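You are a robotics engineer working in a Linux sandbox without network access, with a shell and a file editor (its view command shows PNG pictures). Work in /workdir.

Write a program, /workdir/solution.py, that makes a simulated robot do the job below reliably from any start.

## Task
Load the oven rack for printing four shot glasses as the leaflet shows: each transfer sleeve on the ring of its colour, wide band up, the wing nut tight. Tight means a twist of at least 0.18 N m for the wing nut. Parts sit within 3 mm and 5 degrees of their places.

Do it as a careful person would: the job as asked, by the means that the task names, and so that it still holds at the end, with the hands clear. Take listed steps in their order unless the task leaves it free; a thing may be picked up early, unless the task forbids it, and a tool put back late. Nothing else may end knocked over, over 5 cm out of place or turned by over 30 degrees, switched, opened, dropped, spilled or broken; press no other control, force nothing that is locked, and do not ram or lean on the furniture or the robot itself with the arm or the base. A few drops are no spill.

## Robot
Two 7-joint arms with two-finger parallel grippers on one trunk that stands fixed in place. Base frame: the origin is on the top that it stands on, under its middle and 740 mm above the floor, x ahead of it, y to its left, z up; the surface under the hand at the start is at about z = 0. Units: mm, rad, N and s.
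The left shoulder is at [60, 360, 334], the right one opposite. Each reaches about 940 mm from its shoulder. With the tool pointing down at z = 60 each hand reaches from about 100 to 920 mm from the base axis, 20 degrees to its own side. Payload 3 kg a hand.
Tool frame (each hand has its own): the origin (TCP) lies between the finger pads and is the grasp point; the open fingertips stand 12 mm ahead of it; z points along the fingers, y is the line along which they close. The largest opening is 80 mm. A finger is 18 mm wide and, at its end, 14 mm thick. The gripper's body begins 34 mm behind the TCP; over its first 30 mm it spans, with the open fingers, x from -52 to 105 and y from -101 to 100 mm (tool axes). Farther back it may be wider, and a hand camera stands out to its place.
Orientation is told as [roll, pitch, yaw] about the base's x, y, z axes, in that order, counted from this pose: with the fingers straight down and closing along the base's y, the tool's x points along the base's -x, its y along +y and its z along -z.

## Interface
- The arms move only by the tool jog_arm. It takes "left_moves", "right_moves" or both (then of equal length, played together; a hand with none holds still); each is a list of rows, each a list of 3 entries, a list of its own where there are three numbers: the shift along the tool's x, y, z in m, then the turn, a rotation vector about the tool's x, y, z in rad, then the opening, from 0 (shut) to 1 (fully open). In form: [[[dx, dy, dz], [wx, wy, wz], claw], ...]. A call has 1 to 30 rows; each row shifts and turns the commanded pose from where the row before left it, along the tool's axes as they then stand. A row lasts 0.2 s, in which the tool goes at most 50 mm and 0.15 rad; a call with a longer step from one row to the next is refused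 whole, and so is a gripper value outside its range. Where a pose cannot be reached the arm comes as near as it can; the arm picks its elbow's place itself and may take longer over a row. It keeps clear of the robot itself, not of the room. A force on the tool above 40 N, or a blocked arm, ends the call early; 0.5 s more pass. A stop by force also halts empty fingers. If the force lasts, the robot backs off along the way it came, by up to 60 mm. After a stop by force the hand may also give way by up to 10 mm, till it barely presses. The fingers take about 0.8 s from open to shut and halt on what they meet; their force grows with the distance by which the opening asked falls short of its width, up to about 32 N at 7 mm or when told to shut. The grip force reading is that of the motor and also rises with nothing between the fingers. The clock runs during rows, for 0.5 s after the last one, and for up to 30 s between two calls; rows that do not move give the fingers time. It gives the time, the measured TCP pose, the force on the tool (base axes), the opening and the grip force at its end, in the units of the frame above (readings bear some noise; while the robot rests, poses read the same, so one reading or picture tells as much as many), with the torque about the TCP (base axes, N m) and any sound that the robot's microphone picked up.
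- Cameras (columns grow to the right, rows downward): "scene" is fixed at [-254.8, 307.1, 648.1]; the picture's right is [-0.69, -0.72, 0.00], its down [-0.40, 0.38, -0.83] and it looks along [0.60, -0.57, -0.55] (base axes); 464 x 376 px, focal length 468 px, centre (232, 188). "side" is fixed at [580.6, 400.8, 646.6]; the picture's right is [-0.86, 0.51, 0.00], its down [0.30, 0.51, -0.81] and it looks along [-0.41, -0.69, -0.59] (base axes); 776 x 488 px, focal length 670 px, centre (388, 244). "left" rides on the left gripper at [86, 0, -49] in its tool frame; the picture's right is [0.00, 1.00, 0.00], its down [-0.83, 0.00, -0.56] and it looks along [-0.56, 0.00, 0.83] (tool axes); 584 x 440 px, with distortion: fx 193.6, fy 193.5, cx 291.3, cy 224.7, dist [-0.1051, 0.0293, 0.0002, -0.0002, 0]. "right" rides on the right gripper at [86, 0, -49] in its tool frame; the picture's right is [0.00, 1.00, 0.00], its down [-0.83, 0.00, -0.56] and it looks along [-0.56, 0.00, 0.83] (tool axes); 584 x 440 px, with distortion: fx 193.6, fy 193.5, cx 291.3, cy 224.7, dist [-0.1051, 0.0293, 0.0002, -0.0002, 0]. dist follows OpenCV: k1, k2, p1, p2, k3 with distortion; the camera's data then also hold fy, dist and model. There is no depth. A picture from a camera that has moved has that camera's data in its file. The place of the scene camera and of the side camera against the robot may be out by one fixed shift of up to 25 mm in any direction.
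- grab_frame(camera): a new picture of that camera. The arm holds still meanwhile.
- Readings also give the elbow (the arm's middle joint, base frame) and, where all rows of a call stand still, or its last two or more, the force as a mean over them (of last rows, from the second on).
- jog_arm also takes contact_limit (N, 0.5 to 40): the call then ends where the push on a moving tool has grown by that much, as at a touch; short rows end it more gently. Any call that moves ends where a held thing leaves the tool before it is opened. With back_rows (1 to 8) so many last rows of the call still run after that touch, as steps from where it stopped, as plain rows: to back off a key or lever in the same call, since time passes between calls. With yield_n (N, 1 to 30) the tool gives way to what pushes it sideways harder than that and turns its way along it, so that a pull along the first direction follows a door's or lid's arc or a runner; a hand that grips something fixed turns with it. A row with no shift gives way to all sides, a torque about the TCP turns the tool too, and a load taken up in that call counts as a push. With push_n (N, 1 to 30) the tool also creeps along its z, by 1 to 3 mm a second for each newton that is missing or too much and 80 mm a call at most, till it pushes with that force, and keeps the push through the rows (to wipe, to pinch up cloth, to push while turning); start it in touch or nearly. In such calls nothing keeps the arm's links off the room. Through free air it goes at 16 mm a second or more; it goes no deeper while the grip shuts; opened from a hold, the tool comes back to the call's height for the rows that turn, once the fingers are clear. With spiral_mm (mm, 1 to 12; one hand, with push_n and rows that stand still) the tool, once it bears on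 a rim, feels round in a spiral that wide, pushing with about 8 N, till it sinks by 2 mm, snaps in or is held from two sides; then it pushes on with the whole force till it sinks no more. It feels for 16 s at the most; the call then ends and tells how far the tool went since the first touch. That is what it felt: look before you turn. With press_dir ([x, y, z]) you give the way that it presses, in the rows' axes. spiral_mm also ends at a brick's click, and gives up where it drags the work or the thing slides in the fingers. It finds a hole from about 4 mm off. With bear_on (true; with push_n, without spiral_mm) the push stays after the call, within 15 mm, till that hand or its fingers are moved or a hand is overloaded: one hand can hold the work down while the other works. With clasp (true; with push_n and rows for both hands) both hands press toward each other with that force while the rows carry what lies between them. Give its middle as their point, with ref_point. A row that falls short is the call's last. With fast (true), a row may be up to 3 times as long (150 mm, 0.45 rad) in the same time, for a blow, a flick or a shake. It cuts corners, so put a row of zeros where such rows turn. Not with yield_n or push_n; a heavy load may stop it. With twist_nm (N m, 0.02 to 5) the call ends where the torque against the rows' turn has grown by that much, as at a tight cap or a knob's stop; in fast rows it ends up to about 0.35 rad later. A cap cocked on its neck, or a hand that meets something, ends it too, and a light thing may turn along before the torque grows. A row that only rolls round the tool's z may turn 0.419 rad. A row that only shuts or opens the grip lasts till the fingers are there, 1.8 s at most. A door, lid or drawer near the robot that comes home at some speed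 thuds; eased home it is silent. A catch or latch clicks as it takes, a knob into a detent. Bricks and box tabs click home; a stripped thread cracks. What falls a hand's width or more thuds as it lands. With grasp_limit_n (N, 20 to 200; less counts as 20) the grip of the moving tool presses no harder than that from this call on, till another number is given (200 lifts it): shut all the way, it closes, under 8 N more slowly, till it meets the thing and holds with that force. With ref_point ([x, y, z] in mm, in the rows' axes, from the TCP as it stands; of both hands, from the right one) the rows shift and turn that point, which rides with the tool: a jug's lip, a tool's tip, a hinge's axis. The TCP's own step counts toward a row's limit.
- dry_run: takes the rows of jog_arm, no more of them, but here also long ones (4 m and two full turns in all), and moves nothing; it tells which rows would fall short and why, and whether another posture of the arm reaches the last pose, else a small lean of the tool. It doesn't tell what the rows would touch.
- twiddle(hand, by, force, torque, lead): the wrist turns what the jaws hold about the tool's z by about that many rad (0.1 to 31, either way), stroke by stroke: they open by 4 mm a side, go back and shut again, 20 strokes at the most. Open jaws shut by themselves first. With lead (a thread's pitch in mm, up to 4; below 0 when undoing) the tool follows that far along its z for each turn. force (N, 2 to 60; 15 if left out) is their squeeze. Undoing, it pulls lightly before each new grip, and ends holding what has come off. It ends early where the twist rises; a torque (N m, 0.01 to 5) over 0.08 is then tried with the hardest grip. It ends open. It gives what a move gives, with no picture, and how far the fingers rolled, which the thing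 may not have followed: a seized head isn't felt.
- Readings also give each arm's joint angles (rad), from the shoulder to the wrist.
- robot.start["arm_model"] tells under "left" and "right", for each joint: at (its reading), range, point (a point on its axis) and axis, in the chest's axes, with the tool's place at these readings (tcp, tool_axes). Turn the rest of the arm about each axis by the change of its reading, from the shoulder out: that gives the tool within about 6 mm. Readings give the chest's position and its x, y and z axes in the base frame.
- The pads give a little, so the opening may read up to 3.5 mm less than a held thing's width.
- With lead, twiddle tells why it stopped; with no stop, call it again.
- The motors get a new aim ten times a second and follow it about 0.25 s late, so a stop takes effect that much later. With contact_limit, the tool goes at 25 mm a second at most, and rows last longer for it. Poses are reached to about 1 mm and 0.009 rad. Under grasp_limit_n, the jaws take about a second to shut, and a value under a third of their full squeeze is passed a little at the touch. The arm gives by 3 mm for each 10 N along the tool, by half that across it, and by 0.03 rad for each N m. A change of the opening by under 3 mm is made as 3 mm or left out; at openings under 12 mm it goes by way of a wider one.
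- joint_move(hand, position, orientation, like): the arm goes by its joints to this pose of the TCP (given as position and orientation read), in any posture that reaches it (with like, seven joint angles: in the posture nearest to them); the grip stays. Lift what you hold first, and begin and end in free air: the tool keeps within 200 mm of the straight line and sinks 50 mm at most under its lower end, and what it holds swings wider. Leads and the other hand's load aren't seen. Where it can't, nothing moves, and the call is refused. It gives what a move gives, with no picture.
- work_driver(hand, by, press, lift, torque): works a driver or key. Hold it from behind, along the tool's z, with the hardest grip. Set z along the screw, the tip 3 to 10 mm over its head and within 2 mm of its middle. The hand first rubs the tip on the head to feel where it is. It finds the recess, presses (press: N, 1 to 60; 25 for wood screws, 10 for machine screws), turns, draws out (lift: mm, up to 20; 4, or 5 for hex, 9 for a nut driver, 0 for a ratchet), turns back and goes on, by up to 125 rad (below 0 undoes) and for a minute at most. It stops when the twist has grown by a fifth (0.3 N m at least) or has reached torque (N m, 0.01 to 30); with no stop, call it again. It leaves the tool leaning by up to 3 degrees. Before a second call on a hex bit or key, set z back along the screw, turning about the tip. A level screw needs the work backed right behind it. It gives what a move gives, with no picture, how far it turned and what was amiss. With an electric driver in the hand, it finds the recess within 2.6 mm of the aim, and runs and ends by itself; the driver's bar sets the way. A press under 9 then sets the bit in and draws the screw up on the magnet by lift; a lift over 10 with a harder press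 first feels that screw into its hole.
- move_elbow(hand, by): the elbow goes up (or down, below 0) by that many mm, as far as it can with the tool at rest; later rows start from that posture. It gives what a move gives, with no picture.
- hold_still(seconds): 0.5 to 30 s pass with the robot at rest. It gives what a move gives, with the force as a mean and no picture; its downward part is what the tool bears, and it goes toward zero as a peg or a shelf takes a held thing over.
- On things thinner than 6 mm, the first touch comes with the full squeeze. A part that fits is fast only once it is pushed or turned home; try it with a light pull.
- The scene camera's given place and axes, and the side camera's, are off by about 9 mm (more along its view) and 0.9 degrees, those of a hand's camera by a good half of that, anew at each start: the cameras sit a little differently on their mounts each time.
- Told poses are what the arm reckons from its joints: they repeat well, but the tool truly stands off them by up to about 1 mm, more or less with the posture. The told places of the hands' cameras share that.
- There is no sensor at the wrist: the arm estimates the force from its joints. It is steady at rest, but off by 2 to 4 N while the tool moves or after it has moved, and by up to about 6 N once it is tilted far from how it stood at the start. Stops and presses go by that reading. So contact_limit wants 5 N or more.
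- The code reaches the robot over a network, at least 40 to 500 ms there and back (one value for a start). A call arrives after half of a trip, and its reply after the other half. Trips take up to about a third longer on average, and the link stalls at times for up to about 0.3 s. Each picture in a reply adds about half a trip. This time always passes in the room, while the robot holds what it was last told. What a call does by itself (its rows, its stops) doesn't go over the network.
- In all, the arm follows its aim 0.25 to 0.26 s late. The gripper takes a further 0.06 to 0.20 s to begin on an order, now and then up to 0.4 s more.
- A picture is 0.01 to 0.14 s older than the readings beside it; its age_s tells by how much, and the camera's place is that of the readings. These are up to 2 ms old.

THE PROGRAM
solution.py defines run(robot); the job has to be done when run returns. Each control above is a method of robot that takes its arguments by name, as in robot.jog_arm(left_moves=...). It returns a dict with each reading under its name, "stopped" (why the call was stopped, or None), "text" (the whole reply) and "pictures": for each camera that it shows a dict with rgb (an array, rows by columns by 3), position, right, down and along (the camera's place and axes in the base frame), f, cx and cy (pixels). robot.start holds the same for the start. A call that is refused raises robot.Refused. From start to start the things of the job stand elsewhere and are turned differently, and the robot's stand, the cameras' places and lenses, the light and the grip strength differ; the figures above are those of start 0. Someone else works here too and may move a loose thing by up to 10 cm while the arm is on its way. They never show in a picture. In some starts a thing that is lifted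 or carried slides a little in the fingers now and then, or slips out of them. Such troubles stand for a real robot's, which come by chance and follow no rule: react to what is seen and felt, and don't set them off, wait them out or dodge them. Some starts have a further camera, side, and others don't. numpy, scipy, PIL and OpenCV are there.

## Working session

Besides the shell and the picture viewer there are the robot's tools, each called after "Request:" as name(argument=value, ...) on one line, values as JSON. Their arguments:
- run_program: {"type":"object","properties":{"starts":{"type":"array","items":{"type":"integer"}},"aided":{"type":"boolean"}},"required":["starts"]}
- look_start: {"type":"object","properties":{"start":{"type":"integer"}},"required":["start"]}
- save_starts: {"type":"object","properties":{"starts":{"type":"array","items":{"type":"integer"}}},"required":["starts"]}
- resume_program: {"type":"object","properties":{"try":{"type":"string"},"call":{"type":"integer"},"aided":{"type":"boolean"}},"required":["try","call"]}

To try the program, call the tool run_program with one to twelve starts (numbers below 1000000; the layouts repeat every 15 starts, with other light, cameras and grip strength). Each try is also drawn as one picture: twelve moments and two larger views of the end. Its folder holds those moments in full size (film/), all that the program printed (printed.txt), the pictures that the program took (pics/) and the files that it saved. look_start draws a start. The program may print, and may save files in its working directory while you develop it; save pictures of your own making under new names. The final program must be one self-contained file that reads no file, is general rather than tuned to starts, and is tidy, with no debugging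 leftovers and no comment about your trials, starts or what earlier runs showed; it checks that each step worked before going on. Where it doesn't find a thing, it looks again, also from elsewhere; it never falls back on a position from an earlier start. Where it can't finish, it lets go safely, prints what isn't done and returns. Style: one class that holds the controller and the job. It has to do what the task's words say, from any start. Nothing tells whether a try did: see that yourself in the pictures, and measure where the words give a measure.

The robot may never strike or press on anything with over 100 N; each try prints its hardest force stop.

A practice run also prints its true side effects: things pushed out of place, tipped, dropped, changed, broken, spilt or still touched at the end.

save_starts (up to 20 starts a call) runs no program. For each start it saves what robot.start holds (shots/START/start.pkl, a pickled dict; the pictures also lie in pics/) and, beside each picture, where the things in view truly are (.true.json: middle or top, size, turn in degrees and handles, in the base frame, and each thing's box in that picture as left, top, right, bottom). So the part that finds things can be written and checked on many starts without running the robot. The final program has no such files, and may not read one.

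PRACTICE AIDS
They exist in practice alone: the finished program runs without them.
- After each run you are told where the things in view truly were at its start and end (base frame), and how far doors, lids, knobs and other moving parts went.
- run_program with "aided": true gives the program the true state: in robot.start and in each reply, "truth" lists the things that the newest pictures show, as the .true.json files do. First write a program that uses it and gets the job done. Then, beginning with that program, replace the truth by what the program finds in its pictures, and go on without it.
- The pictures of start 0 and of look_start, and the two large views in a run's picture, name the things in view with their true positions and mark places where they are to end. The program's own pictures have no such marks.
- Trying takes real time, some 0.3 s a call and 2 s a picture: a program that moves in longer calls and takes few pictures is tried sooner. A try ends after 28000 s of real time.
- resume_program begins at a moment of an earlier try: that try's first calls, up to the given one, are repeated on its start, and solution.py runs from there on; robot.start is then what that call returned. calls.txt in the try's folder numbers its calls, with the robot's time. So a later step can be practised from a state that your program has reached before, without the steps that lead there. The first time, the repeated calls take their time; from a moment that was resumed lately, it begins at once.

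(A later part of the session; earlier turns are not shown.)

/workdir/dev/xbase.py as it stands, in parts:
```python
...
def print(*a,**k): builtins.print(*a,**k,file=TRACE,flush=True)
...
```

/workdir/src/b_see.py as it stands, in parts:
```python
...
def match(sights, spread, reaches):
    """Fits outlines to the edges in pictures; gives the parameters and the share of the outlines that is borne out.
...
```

```bash
cd /workdir; wc runs/020_start1/trace.txt; head -c 22000 runs/020_start1/trace.txt | cut -c1-200
```

```text
  810 12727 73269 runs/020_start1/trace.txt
      #1 jog_a r t2 [377.8, -429.9, 379.7] [0, 0, 0] F [2.4, 0.7, -2.1] Tz -0.16 w 79.9 0.0   
      #2 jog_a l t3 [532.2, -42.6, 380.3] [0, 0, 0] F [0.4, 0.4, -1.3] Tz -0.27 w 79.9 0.0   
      #3 joint l t5 [301.0, 360.0, 562.8] [0, 26, 0] F [-0.7, -0.7, -2.4] Tz -0.13 w 79.9 0.1 q [0.0, -0.6, 0.0, 2.0, 0.0, 2.2, 0.0]   
> survey 
      #4 joint r t7 [411.8, -429.8, 393.6] [0, 5, 0] F [0.2, -1.4, -0.9] Tz -0.13 w 79.9 0.0 q [-0.3, -0.6, 0.1, 2.4, 0.0, 1.4, -0.2]   
      #5 pic [0]
      #6 joint r t8 [347.7, -340.0, 389.5] [0, 8, 0] F [1.2, -1.4, -2.4] Tz -0.24 w 79.9 0.1 q [-0.2, -0.8, 0.2, 2.6, 0.2, 1.5, -0.1]   
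      #7 pic [1]
      #8 joint r t11 [410.5, -250.9, 393.8] [0, 5, 0] F [-0.3, -1.5, 0.2] Tz -0.1 w 79.9 0.0 q [-0.1, -0.6, 0.3, 2.4, 0.2, 1.4, 0.1]   
      #9 pic [2]
      #10 joint r t13 [364.9, -110.2, 386.4] [0, 10, 0] F [1.6, 0.3, -1.0] Tz -0.11 w 79.9 0.1 q [-0.1, -0.5, 0.6, 2.3, 0.4, 1.4, 0.4]   
      #11 pic [3]
      #12 joint r t16 [268.0, -126.0, 331.2] [0, 34, 50] F [0.5, -1.6, 0.4] Tz -0.15 w 79.9 0.2 q [0.1, -0.4, 0.7, 2.4, 0.1, 1.7, -0.2]   
      #13 pic [4]
      #14 joint r t18 [334.0, -290.2, 331.4] [0, 34, 0] F [1.0, -2.1, -1.7] Tz -0.1 w 79.9 0.1 q [-0.3, -0.5, 0.4, 2.5, 0.2, 1.7, -0.0]   
      #15 pic [5]
      #16 joint r t20 [437.6, -370.1, 333.2] [0, 32, 0] F [1.0, -2.5, -0.9] Tz -0.28 w 79.9 0.0 q [-0.7, -0.2, 0.6, 2.2, 0.1, 1.7, -0.1]   
      #17 pic [6]
 < views_from [8] = [7] (11s)
 < spot_rack [7] = <rack [ 284.5 -400.     0. ] y-4>
 < calibrate <rack [ 284.5 -400.     0. ] y-4> [7] = True
      #18 joint r t23 [351.9, -398.1, 145.0] [0, 30, 0] F [-1.9, -1.7, -1.7] Tz -0.08 w 79.9 0.1 q [-0.7, -0.1, 0.6, 2.7, 0.0, 1.1, -0.1]   
      #19 pic [7]
      #20 joint r t25 [341.3, -319.8, 167.7] [0, 40, 55] F [-0.9, -1.4, 1.3] Tz -0.09 w 79.9 0.0 q [-0.6, -0.2, 1.0, 2.7, -0.2, 1.1, -0.5]   
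      #21 pic [8]
 < views_from [[30 -40 260 -45 40] [90 0 250 0 52] [10 0 230 0 30] [30 50 260 55 40]] [ 291.48 -398.21    0.  ] = [view view] (4s)
 < calibrate <rack [ 291.48 -398.21    0.  ] y-4> [9] = True
 < spot_parts [9] sleeve 4 = [<sleeve:orange [ 362.06 -618.89    0.  ] y-0 q0.73> <sleeve:green [ 437.2  -595.89   -0.  ] y-0 q0.70> <sleeve:blue [ 303.09 -536.2    -0.  ] y-0 q0.70> <sleeve:pink [ 10
 < spot_parts [9] wrap 4 = [<wrap [ 179.31 -243.31   -0.  ] y0 q0.77> <wrap [ 209.27 -145.03   -0.  ] y0 q0.74> <wrap [ 298.7  -257.61   -0.  ] y-0 q0.65> <wrap [ 288.71 -176.6    -0.  ] y-0 q0.62>]
 < spot_parts [9] cross 1 = [<cross [ 426.21 -220.4    -0.  ] y39 q0.87>]
 < spot_parts [9] nut 1 = [<nut [ 438.26 -345.27   -0.  ] y4 q0.62>]
 < spot_parts [9] glass 4 = [<glass [ 236.13 -531.74   -0.  ] y0 q0.77> <glass [ 436.15 -426.98   -0.  ] y-0 q0.74> <glass [ 158.94 -516.15   -0.  ] y-0 q0.74> <glass [ 454.67 -501.91   -0.  ] y-0 q0.
 < find_wall [9] = -691.00
 < map_clutter [7] = arr(478, 4) (9s)
< survey  = None (30s)
< plan_rack_shift  = None
> shift_rack None
< shift_rack  = None
 < plan_transfer <glass [ 454.66 -501.91   -0.  ] y-0 q0.73> <glass [ 251.16 -352.51    8.  ] y-4 @orange> = {pitch=0.73 side=0 ease=0.87 pick={yaw=3.40 ease=1.29 hover=[ 454.66 -501.91  105.  ]} plac
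 > transfer <glass [ 454.66 -501.91   -0.  ] y-0 q0.73> <glass [ 251.16 -352.51    8.  ] y-4 @orange> {pitch=0.73 side=0 ease=0.87 pick={yaw=3.40 ease=1.29 hover=[ 454.66 -501.91  105.  ]} place={yaw=
  > fetch <glass [ 454.66 -501.91   -0.  ] y-0 q0.73> {pitch=0.73 side=0 ease=0.87 pick={yaw=3.40 ease=1.29 hover=[ 454.66 -501.91  105.  ]} place={yaw=0.72 ease=0.91 hover=[ 281.13 -326.02  105.  ]}}
      #22 joint r t44 [451.6, -502.4, 178.6] [0, 42, -165] F [0.2, 1.6, 0.4] Tz -0.14 w 79.9 0.0 q [-1.5, -0.4, 1.2, 2.8, 1.9, 0.7, 1.0]   
      #23 jog_a r t45 [451.7, -502.2, 178.6] [0, 42, -165] F [0.1, 1.5, 0.4] Tz -0.14 w 54.1 0.1   
      #24 pic [9]
    < refit <glass [ 454.66 -501.91   -0.  ] y-0 q0.73> [view] [6 4 2.50 1.50] = <glass [ 454.41 -501.95   -0.  ] y-0 q0.67>
   < sight <glass [ 454.41 -501.95   -0.  ] y-0 q0.73> = True
      #25 jog_a r t47 [451.2, -502.8, 98.9] [0, 42, -165] F [0.3, 1.0, 0.1] Tz -0.19 w 54.1 0.0   
      #26 pic [10]
    < refit <glass [ 454.41 -501.95   -0.  ] y-0 q0.73> [view] [6 4 2.50 1.50] = <glass [ 454.08 -502.23   -0.  ] y-0 q0.60>
   < sight <glass [ 454.08 -502.23   -0.  ] y-0 q0.73> = True
      #27 jog_a r t49 [450.5, -503.5, 95.4] [-1, 42, -165] F [0.1, 1.0, -1.5] Tz -0.1 w 54.1 0.1   
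      #28 jog_a r t50 [451.3, -503.3, 74.7] [0, 42, -165] F [-1.4, 0.3, -0.9] Tz -0.1 w 54.1 0.0 {'contact_limit': 7}  
      #29 jog_a r t52 [451.1, -503.4, 74.7] [0, 42, -165] F [-1.5, 0.3, -0.8] Tz -0.1 w 37.0 31.0   
      #30 jog_a r t54 [451.3, -503.7, 98.2] [0, 42, -165] F [0.0, 1.1, 0.9] Tz -0.1 w 37.0 30.8   
      #31 jog_a r t55 [451.3, -502.8, 178.9] [0, 42, -165] F [1.1, 1.0, -1.3] Tz -0.16 w 37.0 30.5   
      #32 pic [11]
        TRUTH white shot glass [455.0, -501.0, 144.0] yaw -60.0 tilt 0 [104.0, 184.0]
   < measure_held view = [0.67 [ 0.43 -0.43 -2.66 -0.02 -0.18  0.  ]]
  < fetch  = True (16s)
      #33 joint r t58 [496.6, -463.7, 207.1] [-8, 45, -138] F [1.3, 1.0, -2.0] Tz 0.05 w 37.0 29.8 q [-1.6, -0.2, 1.1, 2.6, 1.3, 1.0, 1.0]   
      #34 joint r t59 [452.7, -408.8, 204.8] [-1, 41, -86] F [1.3, -0.7, -1.1] Tz 0.01 w 37.0 30.1 q [-1.7, -0.1, 1.3, 2.5, 0.8, 1.3, 0.6]   
      REFUSED joint_move [511.8222268236161, -190.75918385948532, 302.55361485383867] it found no way there; nothing moved
      #35 joint r t61 [485.4, -303.6, 233.2] [5, 31, -40] F [3.2, -1.2, -3.0] Tz 0.09 w 37.0 30.8 q [-1.5, -0.0, 1.5, 2.3, 0.4, 1.2, 0.5]   
      #36 joint r t63 [512.4, -190.8, 303.3] [6, 15, -1] F [1.1, -1.6, -2.1] Tz -0.12 w 37.0 31.0 q [-1.5, 0.2, 1.8, 2.2, -0.0, 1.2, 0.4]   
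      #37 joint r t65 [283.4, -323.5, 178.9] [0, 42, 41] F [-0.4, -0.8, -0.6] Tz -0.13 w 37.0 30.6 q [-1.7, 0.5, 2.0, 2.8, -0.6, 1.5, 0.1]   
  > insert <glass [ 251.16 -352.51    8.  ] y-4 @orange> -2.68
      #38 pic [12]
        TRUTH white shot glass [280.0, -326.0, 145.0] yaw 146.0 tilt 0 [104.0, 185.0]
    < measure_held view = [0.64 [-0.68  1.    0.61  0.07  0.18 -0.  ]]
    < refit <rack [ 291.44 -398.07    0.  ] y-4> [view] [6 4 2.50 1.50] = <rack [ 291.04 -398.09    0.1 ] y-4 q0.93>
   < aim orange = [ 250.78 -352.52    8.1 ]
      #39 jog_a r t67 [254.3, -351.1, 120.8] [0, 42, 42] F [-0.4, -3.8, -0.8] Tz -0.14 w 37.0 30.9   
      #40 pic [13]
        TRUTH white shot glass [252.0, -353.0, 86.0] yaw 147.0 tilt 0 [46.0, 127.0]
        TRUTH key ring box [220.0, -53.0, 13.0] yaw -92.0 tilt 0 [0.0, 26.0]
    < measure_held view = [0.68 [-0.02 -0.03  0.1  -0.09 -0.01 -0.  ]]
    < refit <rack [ 291.04 -398.09    0.1 ] y-4 q0.93> [view] [6 4 2.50 1.50] = <rack [ 290.97 -397.99    0.04] y-4 q0.86>
   < aim orange = [ 250.7  -352.42    8.04]
      #41 jog_a r t68 [254.4, -350.2, 120.8] [0, 42, 42] F [0.5, -3.1, -1.6] Tz -0.2 w 37.0 30.4   
      #42 pic [14]
    < measure_held view = [0.67 [-0.34  0.27 -0.24  0.01 -0.06  0.  ]]
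    < refit <rack [ 290.97 -397.99    0.04] y-4 q0.86> [view] [6 4 2.50 1.50] = <rack [ 290.89 -397.96    0.01] y-4 q0.85>
   < aim orange = [ 250.61 -352.4     8.01]
      #43 jog_a r t70 [253.4, -350.6, 120.4] [0, 42, 41] F [-0.8, -2.7, -2.1] Tz -0.04 w 37.0 30.4   
      #44 pic [15]
        TRUTH white shot glass [250.0, -353.0, 87.0] yaw 146.0 tilt 0 [47.0, 127.0]
    < measure_held view = [0.67 [-0.13 -0.46  0.82  0.02  0.   -0.  ]]
    < refit <rack [ 290.89 -397.96    0.01] y-4 q0.85> [view] [6 4 2.50 1.50] = <rack [ 291.21 -398.31    0.41] y-4 q0.85>
   < aim orange = [ 250.92 -352.77    8.41]
      #45 jog_a r t71 [254.6, -350.3, 120.7] [0, 42, 42] F [-0.8, -2.9, -0.8] Tz -0.23 w 37.0 30.7   
      #46 jog_a r t73 [253.9, -350.2, 82.6] [0, 42, 41] F [-0.8, -0.3, -0.5] Tz -0.07 w 37.0 31.0 {'contact_limit': 6}  
  < insert  = True (10s)
  > release <glass [ 454.08 -502.23   -0.  ] y-0 q0.73> <glass [ 251.16 -352.51    8.  ] y-4 @orange> -2.68 [ 281.13 -326.02  105.  ]
      #47 jog_a r t74 [253.8, -350.2, 82.6] [0, 42, 41] F [-0.8, -0.3, 0.2] Tz -0.07 w 54.1 0.0   
      #48 jog_a r t76 [254.3, -349.6, 120.5] [0, 42, 41] F [-0.4, -2.0, -1.4] Tz -0.24 w 54.1 0.0   
      #49 jog_a r t77 [284.1, -324.2, 180.1] [0, 42, 41] F [-0.9, -3.1, -0.4] Tz -0.11 w 54.1 0.0   
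      #50 pic [16]
        TRUTH white shot glass [250.0, -353.0, 48.0] yaw 147.0 tilt 0 [8.0, 88.0]
   < refit <glass [ 250.5  -352.51    8.  ] y-154 q0.73 @orange> [view] = <glass [ 250.09 -352.74    5.01] y-154 q0.77 @orange>
  < release  = True
 < transfer  = True (38s)
< load_next glass [orange pink blue green] = None (38s)
 < plan_transfer <glass [ 436.14 -426.97   -0.  ] y-0 q0.74> <glass [ 245.67 -438.61    8.41] y-4 @pink> = {pitch=0.59 side=0 ease=1.05 pick={yaw=1.57 ease=1.32 hover=[ 436.14 -386.97  105.  ]} place=
 > transfer <glass [ 436.14 -426.97   -0.  ] y-0 q0.74> <glass [ 245.67 -438.61    8.41] y-4 @pink> {pitch=0.59 side=0 ease=1.05 pick={yaw=1.57 ease=1.32 hover=[ 436.14 -386.97  105.  ]} place={yaw=5.
  > fetch <glass [ 436.14 -426.97   -0.  ] y-0 q0.74> {pitch=0.59 side=0 ease=1.05 pick={yaw=1.57 ease=1.32 hover=[ 436.14 -386.97  105.  ]} place={yaw=5.17 ease=1.05 hover=[ 263.51 -474.41  105.  ]}}
      #51 joint r t80 [436.8, -254.2, 153.4] [-9, 32, 77] F [-0.9, -1.0, 0.2] Tz -0.08 w 54.1 0.0 q [-1.1, -0.2, 1.6, 2.6, -0.4, 0.8, -0.6]   
      #52 joint r t82 [435.8, -384.1, 179.3] [0, 34, 90] F [-3.1, -3.1, 0.1] Tz 0.02 w 54.1 0.1 q [-0.9, -0.3, 1.1, 2.7, -0.5, 0.7, -1.1]   
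      #53 jog_a r t83 [436.3, -384.1, 179.2] [0, 34, 90] F [-2.5, -2.6, 0.5] Tz -0.02 w 54.1 0.3   
      #54 pic [17]
    < refit <glass [ 436.14 -426.97   -0.  ] y-0 q0.74> [view] [6 4 2.50 1.50] = <glass [ 436.04 -426.53   -0.  ] y-0 q0.70>
   < sight <glass [ 436.04 -426.53   -0.  ] y-0 q0.74> = True
      #55 jog_a r t85 [435.8, -424.0, 99.0] [0, 34, 90] F [-1.7, -0.3, -0.6] Tz -0.07 w 54.1 0.0   
      #56 pic [18]
    < refit <glass [ 436.04 -426.53   -0.  ] y-0 q0.74> [view] [6 4 2.50 1.50] = <glass [ 436.15 -426.89   -0.  ] y-0 q0.64>
   < sight <glass [ 436.15 -426.89   -0.  ] y-0 q0.74> = True
      #57 jog_a r t86 [435.9, -423.9, 96.4] [0, 34, 90] F [0.2, -1.1, 0.9] Tz -0.13 w 54.1 0.1   
      #58 jog_a r t88 [436.0, -424.4, 73.9] [0, 34, 90] F [0.5, 1.2, 0.6] Tz -0.05 w 54.1 0.1 {'contact_limit': 7}  
      #59 jog_a r t89 [436.1, -424.3, 74.0] [0, 34, 90] F [0.2, 1.0, 0.3] Tz -0.02 w 37.6 31.4   
      #60 jog_a r t91 [436.1, -424.1, 99.7] [0, 34, 90] F [-0.3, -2.0, -1.0] Tz -0.15 w 37.3 30.5   
      #61 jog_a r t93 [436.2, -384.0, 179.5] [0, 34, 90] F [-1.1, -2.2, 0.1] Tz -0.06 w 37.3 31.0   
      #62 pic [19]
        TRUTH white shot glass [436.0, -387.0, 145.0] yaw -63.0 tilt 0 [105.0, 185.0]
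   < measure_held view = [0.46 [ 1.14  0.37 -0.3   0.12  0.23  0.  ]]
  < fetch  = True (11s)
      #63 joint r t96 [264.7, -476.7, 179.1] [0, 34, -64] F [2.4, -0.4, -0.1] Tz 0.07 w 37.3 30.6 q [-1.9, -1.1, 1.3, 2.8, 0.9, 1.8, -0.4]   
  > insert <glass [ 245.67 -438.61    8.41] y-4 @pink> 3.60
      #64 pic [20]
        TRUTH white shot glass [263.0, -474.0, 145.0] yaw 143.0 tilt 0 [105.0, 186.0]
    < measure_held view = [0.63 [-1.51 -1.26 -0.72 -0.1  -0.45  0.  ]]
    < refit <rack [ 291.21 -398.31    0.41] y-4 q0.85> [view] [6 4 2.50 1.50] = <rack [ 290.2  -398.12   -0.  ] y-4 q0.92>
   < aim pink = [ 244.63 -438.39    8.  ]
      #65 jog_a r t98 [247.5, -441.2, 119.8] [0, 34, -63] F [2.6, 0.1, -1.6] Tz 0.11 w 37.3 30.7   
      #66 pic [21]
        TRUTH white shot glass [246.0, -438.0, 87.0] yaw 144.0 tilt 0 [46.0, 127.0]
    < measure_held view = [0.61 [ 0.3  -0.46  0.98  0.13  0.52 -0.  ]]
    < refit <rack [ 290.2  -398.12   -0.  ] y-4 q0.92> [view] [6 4 2.50 1.50] = <rack [ 290.39 -398.28   -0.12] y-3 q0.86>
   < aim pink = [ 244.86 -438.59    7.88]
      #67 jog_a r t101 [247.0, -440.0, 81.9] [0, 34, -64] F [3.1, -1.1, 1.0] Tz 0.1 w 37.3 31.2 {'contact_limit': 6} STOP stopped in row 2 (right hand): the force on the tool changed by as much as was
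  < insert  = True (5s)
  > release <glass [ 436.15 -426.89   -0.  ] y-0 q0.74> <glass [ 245.67 -438.61    8.41] y-4 @pink> 3.60 [ 263.51 -474.41  105.  ]
      #68 jog_a r t102 [247.0, -440.0, 81.8] [0, 34, -64] F [3.0, -1.0, 0.8] Tz 0.1 w 54.5 0.0   
      #69 jog_a r t104 [246.8, -439.2, 120.7] [0, 33, -63] F [1.9, 0.3, -0.5] Tz 0.04 w 54.5 0.2   
      #70 jog_a r t105 [265.5, -477.9, 179.1] [0, 34, -64] F [2.5, -0.1, -1.3] Tz 0.09 w 54.5 0.2   
      #71 pic [22]
        TRUTH white shot glass [246.0, -438.0, 48.0] yaw 143.0 tilt 0 [8.0, 88.0]
   < refit <glass [ 244.41 -437.71    8.41] y-154 q0.74 @pink> [view] = <glass [ 244.81 -438.02    5.47] y-154 q0.80 @pink>
  < release  = True
 < transfer  = True (22s)
< load_next glass [pink blue green] = None (23s)
 < plan_transfer <glass [ 236.13 -531.74   -0.  ] y0 q0.77> <glass [ 335.93 -357.98    7.88] y-3 @blue> = {pitch=0.59 side=0 ease=0.93 pick={yaw=5.76 ease=0.93 hover=[ 236.13 -531.74  105.  ]} place={
 > transfer <glass [ 236.13 -531.74   -0.  ] y0 q0.77> <glass [ 335.93 -357.98    7.88] y-3 @blue> {pitch=0.59 side=0 ease=0.93 pick={yaw=5.76 ease=0.93 hover=[ 236.13 -531.74  105.  ]} place={yaw=5.7
  > fetch <glass [ 236.13 -531.74   -0.  ] y0 q0.77> {pitch=0.59 side=0 ease=0.93 pick={yaw=5.76 ease=0.93 hover=[ 236.13 -531.74  105.  ]} place={yaw=5.70 ease=1.38 hover=[ 369.29 -380.05  105.  ]}}
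      #72 joint r t107 [238.5, -533.1, 179.0] [0, 34, -30] F [1.1, -0.4, -1.5] Tz -0.09 w 54.5 0.1 q [-2.0, -1.0, 1.4, 2.7, 0.7, 1.5, -0.8]   
      #73 jog_a r t108 [238.7, -533.2, 179.3] [0, 34, -30] F [1.0, -0.3, -1.3] Tz -0.07 w 54.5 0.0   
      #74 pic [23]
    < refit <glass [ 236.13 -531.74   -0.  ] y0 q0.77> [view] [6 4 2.50 1.50] = <glass [ 234.98 -531.64   -0.  ] y0 q0.74>
   < sight <glass [ 234.98 -531.64   -0.  ] y0 q0.77> = True
      #75 jog_a r t111 [237.3, -532.8, 98.6] [0, 34, -30] F [1.7, -0.8, -0.4] Tz 0.0 w 54.5 0.1   
      #76 pic [24]
    < refit <glass [ 234.98 -531.64   -0.  ] y0 q0.77> [view] [6 4 2.50 1.50] = <glass [ 235.38 -531.72   -0.  ] y0 q0.64>
   < sight <glass [ 235.38 -531.72   -0.  ] y0 q0.77> = True
      #77 jog_a r t112 [238.6, -533.7, 96.7] [0, 34, -30] F [1.3, -0.6, -0.9] Tz 0.06 w 54.5 0.2   
      #78 jog_a r t114 [237.2, -532.9, 73.7] [0, 34, -30] F [0.2, -1.5, -0.9] Tz -0.16 w 54.5 0.0 {'contact_limit': 7}  
      #79 jog_a r t116 [237.3, -532.8, 73.7] [0, 34, -30] F [0.4, -1.4, -1.0] Tz -0.17 w 37.6 31.1   
      #80 jog_a r t117 [237.6, -532.5, 99.0] [0, 34, -30] F [1.0, -1.4, -1.4] Tz -0.11 w 37.6 31.0   
      #81 jog_a r t119 [237.9, -533.3, 179.5] [0, 34, -30] F [-0.6, -1.2, -2.4] Tz -0.15 w 37.6 31.0   
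      #82 pic [25]
        TRUTH white shot glass [236.0, -532.0, 146.0] yaw -91.0 tilt 0 [106.0, 186.0]
   < measure_held view = [0.68 [ 0.87 -0.42 -1.14 -0.07 -0.06  0.  ]]
  < fetch  = True (10s)
      #83 joint r t121 [497.0, -183.8, 327.1] [48, 11, 16] F [1.5, -0.3, -1.5] Tz 0.09 w 37.6 30.7 q [-1.6, -0.7, 1.4, 2.2, 1.2, 2.0, -0.7]   
      #84 joint r t123 [371.1, -381.8, 179.0] [0, 34, -34] F [1.5, -0.8, -3.0] Tz -0.05 w 37.6 31.3 q [-1.7, -1.1, 1.5, 2.5, 1.0, 1.8, -0.5]   
  > insert <glass [ 335.93 -357.98    7.88] y-3 @blue> -0.06
      #85 pic [26]
        TRUTH white shot glass [370.0, -380.0, 145.0] yaw -94.0 tilt 0 [105.0, 185.0]
    < measure_held view = [0.57 [0.37 0.48 0.92 0.02 0.32 0.  ]]
    < refit <rack [ 290.39 -398.28   -0.12] y-3 q0.86> [view] [6 4 2.50 1.50] = <rack [ 290.61 -398.08    0.22] y-3 q0.92>
   < aim blue = [ 336.15 -357.78    8.22]
      #86 jog_a r t125 [337.9, -358.6, 119.5] [0, 34, -33] F [-0.2, -1.9, -0.7] Tz -0.14 w 37.6 30.6   
      #87 pic [27]
        TRUTH white shot glass [337.0, -358.0, 86.0] yaw -94.0 tilt 0 [46.0, 126.0]
    < measure_held view = [0.56 [-0.19 -0.2   0.3  -0.02 -0.21 -0.  ]]
    < refit <rack [ 290.61 -398.08    0.22] y-3 q0.92> [view] [6 4 2.50 1.50] = <rack [ 290.92 -398.      0.03] y-4 q0.88>
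   < aim blue = [ 336.49 -357.74    8.03]
      #88 jog_a r t128 [337.8, -358.5, 81.8] [0, 34, -33] F [-0.6, -1.6, -0.7] Tz -0.18 w 37.6 31.2 {'contact_limit': 6}  
  < insert  = True (6s)
  > release <glass [ 235.38 -531.72   -0.  ] y0 q0.77> <glass [ 335.93 -357.98    7.88] y-3 @blue> -0.06 [ 369.29 -380.05  105.  ]
      #89 jog_a r t129 [338.3, -358.2, 80.8] [0, 34, -33] F [-0.6, -1.5, -1.3] Tz -0.13 w 53.5 0.0   
      #90 jog_a r t130 [337.2, -358.4, 120.4] [0, 34, -33] F [1.1, -0.1, -1.0] Tz -0.03 w 53.5 0.1   
      #91 jog_a r t132 [371.4, -381.2, 179.5] [0, 34, -34] F [0.2, -0.2, 0.4] Tz -0.13 w 53.5 0.1   
      #92 pic [28]
        TRUTH white shot glass [337.0, -357.0, 48.0] yaw -94.0 tilt 0 [8.0, 88.0]
   < refit <glass [ 336.3  -357.66    7.88] y-3 q0.77 @blue> [view] = <glass [ 336.13 -357.37    6.2 ] y-3 q0.80 @blue>
  < release  = True
 < transfer  = True (22s)
< load_next glass [blue green] = None (22s)
 < plan_transfer <glass [ 158.93 -516.15   -0.  ] y-0 q0.74> <glass [ 331.18 -443.58    8.03] y-4 @green> = {pitch=0.59 side=0 ease=0.76 pick={yaw=5.76 ease=0.76 hover=[ 193.58 -536.15  105.  ]} place
 > transfer <glass [ 158.93 -516.15   -0.  ] y-0 q0.74> <glass [ 331.18 -443.58    8.03] y-4 @green> {pitch=0.59 side=0 ease=0.76 pick={yaw=5.76 ease=0.76 hover=[ 193.58 -536.15  105.  ]} place={yaw=5
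  > fetch <glass [ 158.93 -516.15   -0.  ] y-0 q0.74> {pitch=0.59 side=0 ease=0.76 pick={yaw=5.76 ease=0.76 hover=[ 193.58 -536.15  105.  ]} place={yaw=5.44 ease=1.39 hover=[ 357.66 -473.55  105.  ]}}
      #93 joint r t134 [195.8, -537.7, 179.5] [0, 34, -30] F [0.9, -2.9, -0.4] Tz -0.26 w 53.5 0.0 q [-2.0, -1.1, 1.4, 2.8, 0.7, 1.5, -1.0]   
      #94 jog_a r t135 [196.1, -537.4, 179.3] [0, 34, -30] F [1.2, -2.4, -1.3] Tz -0.26 w 53.5 0.0   
      #95 pic [29]
    < refit <glass [ 158.93 -516.15   -0.  ] y-0 q0.74> [view] [6 4 2.50 1.50] = <glass [ 158.37 -516.05   -0.  ] y-0 q0.72>
   < sight <glass [ 158.37 -516.05   -0.  ] y-0 q0.74> = True
      #96 jog_a r t137 [160.7, -517.6, 99.1] [0, 34, -30] F [1.4, 0.0, 0.2] Tz 0.05 w 53.5 0.0   
      #97 pic [30]
    < refit <glass [ 158.37 -516.05   -0.  ] y-0 q0.74> [view] [6 4 2.50 1.50] = <glass [ 158.21 -515.86   -0.  ] y-0 q0.69>
   < sight <glass [ 158.21 -515.86   -0.  ] y-0 q0.74> = True
      #98 jog_a r t138 [160.4, -517.7, 96.7] [0, 34, -30] F [1.8, -1.3, 0.4] Tz 0.06 w 53.5 0.0   
      #99 jog_a r t140 [160.9, -516.2, 73.9] [0, 34, -30] F [-0.9, 0.0, 0.6] Tz 0.01 w 53.5 0.1 {'contact_limit': 7}  
      #100 jog_a r t142 [160.7, -516.1, 73.6] [1, 34, -29] F [0.8, 0.1, -1.0] Tz 0.05 w 37.0 30.6   
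      #101 jog_a r t144 [161.0, -516.1, 99.4] [0, 34, -30] F [1.6, -3.6, -1.6] Tz -0.31 w 37.0 30.6   
      #102 jog_a r t145 [196.1, -537.3, 179.7] [0, 34, -30] F [0.7, -0.4, -0.2] Tz -0.05 w 37.0 31.4   
      #103 pic [31]
        TRUTH white shot glass [194.0, -536.0, 146.0] yaw -102.0 tilt 1 [106.0, 186.0]
   < measure_held view = [0.63 [ 0.64 -0.08 -0.58 -0.76 -0.1  -0.  ]]
  < fetch  = True (10s)
      #104 joint r t147 [366.5, -526.5, 226.9] [-40, 40, -19] F [-2.4, -2.2, -0.2] Tz -0.01 w 37.0 31.4 q [-1.7, -1.1, 1.6, 2.5, 0.3, 1.3, -0.6]   
      #105 joint r t149 [359.3, -475.5, 178.9] [0, 34, -48] F [1.6, -1.1, -0.8] Tz -0.01 w 37.0 31.1 q [-2.0, -1.1, 1.5, 2.5, 0.9, 1.8, -0.4]   
  > insert <glass [ 331.18 -443.58    8.03] y-4 @green> -0.32
      #106 pic [32]
        TRUTH white shot glass [358.0, -474.0, 146.0] yaw -120.0 tilt 1 [105.0, 186.0]
    < measure_held view = [0.59 [ 0.13 -0.42  0.17  0.01  0.13 -0.  ]]
    < refit <rack [ 290.92 -398.      0.03] y-4 q0.88> [view] [6 4 2.50 1.50] = <rack [ 290.42 -398.23    0.21] y-4 q0.92>
   < aim green = [ 330.71 -443.78    8.21]
      #107 jog_a r t151 [332.6, -445.3, 120.1] [1, 34, -48] F [2.9, 0.5, -0.1] Tz 0.1 w 37.0 31.1   
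      #108 pic [33]
        TRUTH white shot glass [331.0, -443.0, 87.0] yaw -120.0 tilt 0 [47.0, 127.0]
    < measure_held view = [0.57 [-1.06  0.66  0.66 -0.22 -0.62  0.  ]]
    < refit <rack [ 290.42 -398.23    0.21] y-4 q0.92> [view] [6 4 2.50 1.50] = <rack [ 290.68 -398.19    0.1 ] y-3 q0.92>
   < aim green = [ 330.99 -443.72    8.1 ]
      #109 jog_a r t154 [332.7, -445.8, 81.6] [1, 34, -48] F [3.2, -0.6, 0.6] Tz 0.12 w 37.0 31.0 {'contact_limit': 6} STOP stopped in row 2 (right hand): the force on the tool changed by as much as w
  < insert  = True (6s)
  > release <glass [ 158.21 -515.86   -0.  ] y-0 q0.74> <glass [ 331.18 -443.58    8.03] y-4 @green> -0.32 [ 357.66 -473.55  105.  ]
      #110 jog_a r t156 [332.7, -445.8, 81.5] [1, 35, -48] F [2.6, -1.7, -0.2] Tz -0.08 w 54.1 0.1   
      #111 jog_a r t157 [332.6, -446.3, 120.2] [1, 34, -48] F [1.3, 0.0, -0.3] Tz -0.04 w 54.1 0.2   
      #112 jog_a r t158 [359.5, -476.2, 178.9] [1, 35, -48] F [3.1, -0.1, -0.5] Tz 0.12 w 54.1 0.0   
      #113 pic [34]
        TRUTH white shot glass [331.0, -444.0, 48.0] yaw -120.0 tilt 0 [8.0, 88.0]
   < refit <glass [ 330.67 -443.74    8.03] y-19 q0.74 @green> [view] = <glass [ 330.39 -443.96    5.94] y-19 q0.81 @green>
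  < release  = True
 < transfer  = True (22s)
< load_next glass [green] = None (22s)
< plan_rack_shift  = None
> shift_rack None
< shift_rack  = None
 < plan_transfer <sleeve:orange [ 362.07 -618.88    0.  ] y-0 q0.73> <sleeve [ 250.37 -352.65    8.1 ] y-3 @orange> = {pitch=0.73 side=0 ease=0.65 pick={yaw=1.05 ease=1.33 hover=[ 382.07 -584.24  105.
 
```

View /workdir/runs/020_start1/film.png

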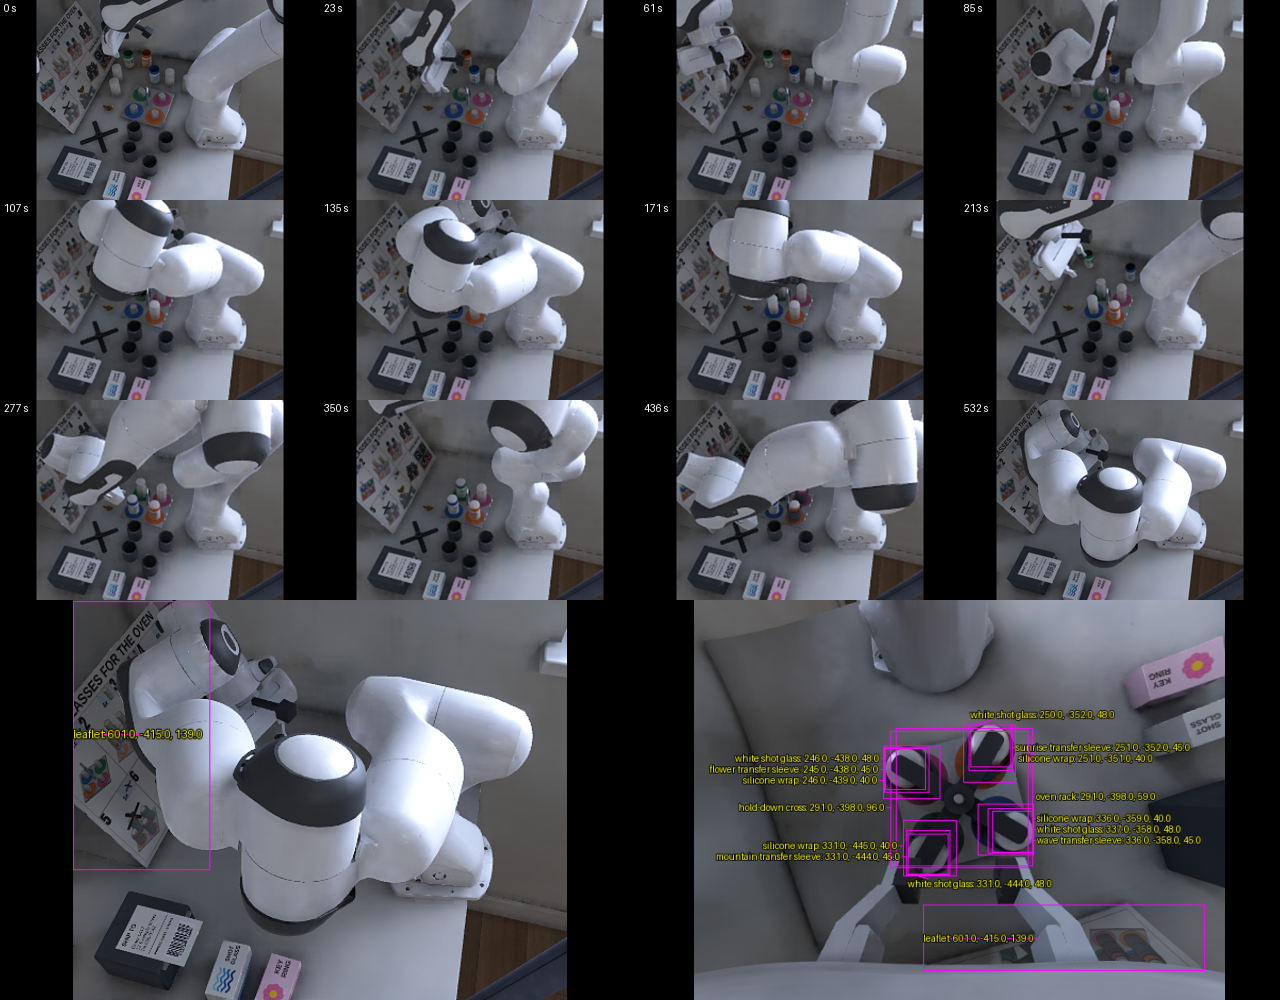

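```bash
cd /workdir; cat > dev/tr.py <<'E'
import sys,re
# compact view of a trace: tr.py run [from-call] [to-call] [all]
f=sys.argv[1]; a=int(sys.argv[2]) if len(sys.argv)>2 else 0; b=int(sys.argv[3]) if len(sys.argv)>3 else 9999; full='all' in sys.argv
n=0
for l in open('/workdir/runs/%s/trace.txt'%f):
    m=re.match(r'\s*#(\d+)',l)
    if m: n=int(m.group(1))
    if not a<=n<=b: continue
    if not full:
        if m and 'STOP' not in l: continue
        if re.match(r'\s*(< (sight|aim|release|transfer|load_next|plan_transfer)|> (fetch|release|insert))',l) and 'False' not in l and 'None' not in l.split('=')[-1][:6]: continue
        if 'load_next' in l or 'TRUTH' in l and 'box' in l: continue
    l=re.sub(r'\s+',' ',l).replace('[ ','[').replace(' ]',']').replace('stopped in row','row').replace('the force on the tool changed by as much as was','contact').replace('[view] [6 4 2.50 1.50] ','')
    if 'refit' in l and not full: l=re.sub(r'< refit <.*?> .*?=','refit',l)
    print(l[:170])
E
python dev/tr.py 020_start1 113 | head -150
```

```text
 TRUTH white shot glass [331.0, -444.0, 48.0] yaw -120.0 tilt 0 [8.0, 88.0] 
 refit <glass [330.39 -443.96 5.94] y-19 q0.81 @green> 
< plan_rack_shift = None 
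> shift_rack None 
< shift_rack = None 
 > transfer <sleeve:orange [362.07 -618.88 0.] y-0 q0.73> <sleeve [250.37 -352.65 8.1] y-3 @orange> {pitch=0.73 side=0 ease=0.65 pick={yaw=1.05 ease=1.33 hover=[382.07 -5
 refit <sleeve:orange [361.28 -618.6 0.] y-0 q0.57> 
 refit <sleeve:orange [361.6 -618.06 -0.] y-0 q0.60> 
 TRUTH sunrise transfer sleeve [381.0, -583.0, 142.0] yaw -88.0 tilt 1 [105.0, 180.0] 
 < measure_held view = [0.78 [-0.35 0.63 0.38 0.38 -0.03 0.]] 
 < fetch = True (10s) 
 TRUTH sunrise transfer sleeve [280.0, -326.0, 155.0] yaw -107.0 tilt 1 [118.0, 192.0] 
 < measure_held view = [0.72 [-0.07 -0.06 1.05 -0.02 -0.28 -0.]] 
 refit <rack [291.19 -398.1 0.3] y-3 q0.90> 
 TRUTH sunrise transfer sleeve [251.0, -352.0, 131.0] yaw -107.0 tilt 0 [94.0, 168.0] 
 < measure_held view = [0.66 [0.66 -0.04 -1.87 -0. 0.35 0.]] 
 refit <rack [291.09 -398.12 0.34] y-4 q0.84> 
 TRUTH sunrise transfer sleeve [250.0, -353.0, 133.0] yaw -107.0 tilt 0 [96.0, 170.0] 
 < measure_held view = [0.68 [0.22 -0.16 -0.41 0.1 0.01 0.]] 
 refit <rack [291.14 -397.93 0.26] y-4 q0.86> 
 < measure_held view = [0.67 [0.23 0.11 0.21 -0.11 0.07 0.]] 
 refit <rack [291.24 -397.89 0.35] y-4 q0.86> 
 < insert = True (11s) 
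 TRUTH sunrise transfer sleeve [251.0, -353.0, 45.0] yaw -106.0 tilt 0 [8.0, 82.0] 
 refit <sleeve:orange [249.58 -352.93 -2.77] y-18 q0.67 @orange> 
 > transfer <sleeve:blue [303.11 -536.19 -0.] y-0 q0.70> <sleeve [336.8 -357.61 8.35] y-4 @blue> {pitch=0.59 side=0 ease=1.33 pick={yaw=0.52 ease=1.33 hover=[337.75 -516.
 refit <sleeve:blue [302.87 -536.1 -0.] y-0 q0.70> 
 TRUTH wave transfer sleeve [241.0, -562.0, 37.0] yaw -33.0 tilt 0 [0.0, 74.0] 
 refit <sleeve:blue [302.35 -535.43 -0.] y-0 q0.10> 
 < sight <sleeve:blue [302.87 -536.1 -0.] y-0 q0.70> = False 
 < fetch = False (6s) 
 < transfer = False (6s) 
 > survey 
 < views_from [8] = [8] (13s) 
 < spot_rack [8] = <rack [290.5 -398.5 0.] y-4> 
 < calibrate <rack [290.5 -398.5 0.] y-4> [8] = True 
 < views_from [[30 -40 260 -45 40] [90 0 250 0 52] [10 0 230 0 30] [30 50 260 55 40]] [291.14 -397.98 0.] = [view view view] (6s) 
 < calibrate <rack [291.14 -397.98 0.] y-4> [11] = True 
 < spot_parts [11] sleeve 3 = [<sleeve:green [436.65 -595.78 0.] y0 q0.70> <sleeve:pink [107.35 -588.38 0.] y0 q0.67> <sleeve:blue [240.18 -562.78 -0.] y0 q0.67>] 
 < spot_parts [11] wrap 4 = [<wrap [178.69 -242.96 0.] y0 q0.78> <wrap [208.77 -144.61 -0.] y-0 q0.75> <wrap [298.21 -257.3 0.] y0 q0.65> <wrap [288.31 -176.32 -0.] y-0 q
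 < spot_parts [11] cross 1 = [<cross [425.75 -220.24 -0.] y39 q0.89>] 
 < spot_parts [11] nut 1 = [<nut [437.71 -345.38 -0.] y4 q0.62>] 
 < find_wall [11] = -691.00 
 < map_clutter [8] = arr(519, 4) (12s) 
 < survey = None (38s) 
 > transfer <sleeve:blue [240.22 -562.74 -0.] y0 q0.67> <sleeve [336.41 -357.6 8.] y-4 @blue> {pitch=0.59 side=0 ease=1.37 pick={yaw=0.00 ease=1.37 hover=[280.22 -562.74 
 refit <sleeve:blue [240.39 -562.46 -0.] y0 q0.64> 
 refit <sleeve:blue [240.68 -562.05 -0.] y0 q0.64> 
 TRUTH wave transfer sleeve [282.0, -560.0, 143.0] yaw -34.0 tilt 1 [106.0, 181.0] 
 < measure_held view = [0.70 [0.31 1.01 1.4 0.61 -0.23 0.]] 
 < fetch = True (16s) 
 TRUTH wave transfer sleeve [367.0, -330.0, 155.0] yaw 8.0 tilt 1 [118.0, 193.0] 
 < measure_held view = [0.70 [-0.25 -0.18 -0.18 0.03 0.1 0.]] 
 refit <rack [290.71 -397.87 0.52] y-4 q0.90> 
 TRUTH wave transfer sleeve [337.0, -357.0, 132.0] yaw 7.0 tilt 0 [95.0, 169.0] 
 < measure_held view = [0.67 [0.76 0.28 -0.03 -0.01 0.08 0.]] 
 refit <rack [290.61 -397.88 0.55] y-4 q0.91> 
 < measure_held view = [0.69 [-0.04 0.05 -0.28 -0.02 -0.04 -0.]] 
 refit <rack [290.66 -397.72 0.68] y-4 q0.91> 
 #187 jog_a r t272 [338.5, -357.2, 77.0] [-1, 34, 41] F [0.1, -0.1, 1.3] Tz -0.05 w 40.9 4.9 {'contact_limit': 6} STOP row 5 (right hand): contact asked; the commanded po
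 < insert = True (9s) 
 TRUTH wave transfer sleeve [337.0, -359.0, 45.0] yaw 7.0 tilt 0 [8.0, 82.0] 
 refit <sleeve:blue [336.09 -357.73 -2.6] y41 q0.78 @blue> 
 > transfer <sleeve:green [436.64 -595.78 0.] y0 q0.70> <sleeve [330.94 -443.28 8.68] y-4 @green> {pitch=0.59 side=0 ease=1.28 pick={yaw=2.62 ease=1.28 hover=[402. -575.7
 refit <sleeve:green [436.37 -595.7 0.] y0 q0.68> 
 refit <sleeve:green [435.65 -595.5 -0.] y0 q0.64> 
 TRUTH mountain transfer sleeve [403.0, -576.0, 142.0] yaw -40.0 tilt 1 [105.0, 180.0] 
 < measure_held view = [0.70 [-0.25 0.05 0.25 0.13 0.21 0.]] 
 < fetch = True (11s) 
 REFUSED joint_move [403.7427102328136, -496.9613186887091, 209.65197037537502] it found no way there; nothing moved 
 TRUTH mountain transfer sleeve [370.0, -445.0, 155.0] yaw 167.0 tilt 0 [118.0, 192.0] 
 < measure_held view = [0.71 [-0.85 0.3 0.43 -0.06 0.01 0.]] 
 refit <rack [290.68 -397.89 0.4] y-4 q0.91> 
 TRUTH mountain transfer sleeve [331.0, -444.0, 131.0] yaw 167.0 tilt 0 [94.0, 168.0] 
 < measure_held view = [0.68 [-0.24 0.59 -0.94 0.05 0.07 0.]] 
 refit <rack [290.67 -397.52 0.48] y-4 q0.89> 
 < measure_held view = [0.67 [-0.07 -0.14 0.1 0.05 -0.08 -0.]] 
 refit <rack [290.65 -397.79 0.38] y-4 q0.88> 
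 #213 jog_a r t311 [335.7, -444.1, 77.7] [0, 34, -4] F [-0.9, -1.6, -0.3] Tz -0.03 w 40.9 4.1 {'contact_limit': 6} STOP row 5 (right hand): contact asked; the commanded p
 < insert = True (10s) 
 TRUTH mountain transfer sleeve [332.0, -444.0, 45.0] yaw 166.0 tilt 0 [8.0, 82.0] 
 refit <sleeve:green [330.37 -443.24 -1.9] y-154 q0.76 @green> 
 > transfer <sleeve:pink [107.34 -588.37 0.] y0 q0.67> <sleeve [245.09 -438.06 8.38] y-4 @pink> {pitch=0.45 side=0 ease=0.28 pick={yaw=0.79 ease=0.36 hover=[107.34 -588.3
 refit <sleeve:pink [107.7 -587.21 0.] y0 q0.62> 
 refit <sleeve:pink [108.05 -587.26 0.] y-0 q0.63> 
 TRUTH flower transfer sleeve [106.0, -589.0, 142.0] yaw -101.0 tilt 0 [105.0, 179.0] 
 < measure_held view = [0.67 [-0.99 0.74 0.22 -0.17 0.51 -0.]] 
 < fetch = True (15s) 
 REFUSED joint_move [664.2109567140574, -172.62266088363288, 428.75756650289054] it found no way there; nothing moved 
 REFUSED joint_move [664.2109567140574, -172.62266088363288, 428.75756650289054] it found no way there; nothing moved 
 TRUTH flower transfer sleeve [262.0, -473.0, 155.0] yaw 150.0 tilt 0 [118.0, 192.0] 
 < measure_held view = [0.69 [0.24 -0.89 0.59 -0.2 -0.34 -0.]] 
 refit <rack [290.74 -398.02 0.56] y-4 q0.91> 
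 TRUTH flower transfer sleeve [245.0, -438.0, 132.0] yaw 150.0 tilt 0 [95.0, 169.0] 
 < measure_held view = [0.64 [0.21 -0.03 0.01 0.07 0.4 0.]] 
 refit <rack [290.98 -398.08 0.31] y-4 q0.86> 
 < measure_held view = [0.60 [-0.24 0.06 -0.8 0.1 -0.18 0.]] 
 refit <rack [290.74 -397.85 0.28] y-4 q0.88> 
 < measure_held view = [0.64 [-0.08 0.16 0.66 -0.05 0.23 0.]] 
 refit <rack [291.02 -398. 0.38] y-4 q0.88> 
 < insert = True (14s) 
 TRUTH flower transfer sleeve [246.0, -438.0, 45.0] yaw 150.0 tilt 0 [8.0, 82.0] 
 refit <sleeve:pink [245.72 -438.27 -2.72] y-109 q0.77 @pink> 
 > transfer <wrap [288.32 -176.32 -0.] y-0 q0.64> <wrap [250.76 -352.42 8.38] y-4 @orange> {pitch=0.59 side=1 ease=1.04 pick={yaw=-0.00 ease=1.36 hover=[328.32 -176.32 10
 refit <wrap [287.94 -175.99 -0.] y-0 q0.60> 
 refit <wrap [288.21 -175.84 -0.] y-0 q0.58> 
 TRUTH silicone wrap [329.0, -175.0, 140.0] yaw -59.0 tilt 1 [107.0, 172.0] 
 < measure_held view = [0.64 [0.29 1.9 -0.55 -0.96 -0.1 0.]] 
 < fetch = True (10s) 
 TRUTH silicone wrap [253.0, -352.0, 150.0] yaw -93.0 tilt 1 [118.0, 183.0] 
 < measure_held view = [0.65 [0.43 -0.24 0.95 0.07 0.31 0.]] 
 refit <rack [290.78 -397.67 0.3] y-4 q0.78> 
 TRUTH silicone wrap [251.0, -352.0, 128.0] yaw -93.0 tilt 0 [95.0, 160.0] 
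 < measure_held view = [0.66 [-0.17 0.09 -0.24 -0.07 -0.2 0.]] 
 refit <rack [290.65 -397.81 0.29] y-4 q0.78> 
 < insert = True (5s) 
 TRUTH silicone wrap [251.0, -351.0, 40.0] yaw -92.0 tilt 0 [8.0, 72.0] 
 refit <wrap [250.84 -351.16 8.16] y-34 q0.55 @orange> 
 > transfer <wrap [208.76 -144.61 -0.] y-0 q0.75> <wrap [245.04 -438.03 8.29] y-4 @pink> {pitch=0.59 side=-1 ease=1.36 pick={yaw=-0.00 ease=1.37 hover=[248.76 -144.61 107
 refit <wrap [208.4 -144.18 -0.] y-0 q0.69> 
 refit <wrap [208.54 -144.25 -0.] y-0 q0.59> 
 TRUTH silicone wrap [250.0, -147.0, 139.0] yaw -96.0 tilt 1 [106.0, 172.0] 
 < measure_held view = [0.63 [0.57 -1.22 0.12 0.8 0.42 -0.]] 
 < fetch = True (10s) 
 TRUTH silicone wrap [285.0, -442.0, 150.0] yaw -100.0 tilt 1 [117.0, 183.0] 
 < measure_held view = [0.62 [0.11 -0.15 -0.22 0. 0.1 0.]] 
 refit <rack [290.51 -397.93 0.4] y-4 q0.85> 
 TRUTH silicone wrap [246.0, -439.0, 127.0] yaw -100.0 tilt 0 [95.0, 160.0] 
 < measure_held view = [0.58 [0.02 0.44 0.18 0.15 0.05 0.]] 
 refit <rack [290.45 -397.65 0.25] y-4 q0.76> 
 < insert = True (5s) 
 TRUTH silicone wrap [246.0, -439.0, 40.0] yaw -101.0 tilt 0 [8.0, 72.0] 
 refit <wrap [244.94 -435.83 -0.25] y-4 q0.61 @pink> 
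 > transfer <wrap [298.21 -257.3 0.] y0 q0.65> <wrap [336.02 -357.39 8.25] y-4 @blue> {pitch=0.59 side=-1 ease=1.35 pick={yaw=0.52 ease=1.35 hover=[332.86 -237.3 107.]} p
 refit <wrap [297.9 -256.96 0.] y0 q0.69> 
 refit <wrap [298.24 -256.82 0.] y-0 q0.59> 
 TRUTH silicone wrap [333.0, -238.0, 139.0] yaw -100.0 tilt 1 [107.0, 171.0] 
 < measure_held view = [0.67 [0.01 -1.43 -0.51 1. 0.05 -0.]] 
 < fetch = True (9s) 
 TRUTH silicone wrap [376.0, -351.0, 150.0] yaw -118.0 tilt 1 [118.0, 183.0] 
 < measure_held view = [0.62 [-0.17 0.3 0.12 0.1 0.13 -0.]] 
 refit <rack [290.34 -397.72 0.34] y-4 q0.86> 
 TRUTH silicone wrap [337.0, -357.0, 128.0] yaw -118.0 tilt 0 [95.0, 160.0] 
 < measure_held view = [0.64 [0.43 0.13 0.14 -0.01 -0.32 -0.]] 
 refit <rack [290.46 -397.54 0.26] y-4 q0.89> 
 < measure_held view = [0.65 [-0.22 -0.06 0.05 -0. 0. -0.]] 
 refit <rack [290.39 -397.65 0.48] y-4 q0.88> 
 < insert = True (7s) 
 TRUTH silicone wrap [336.0, -359.0, 40.0] yaw -118.0 tilt 0 [8.0, 72.0] 
 refit <wrap [335.41 -356.21 -0.99] y-19 q0.57 @blue> 
```

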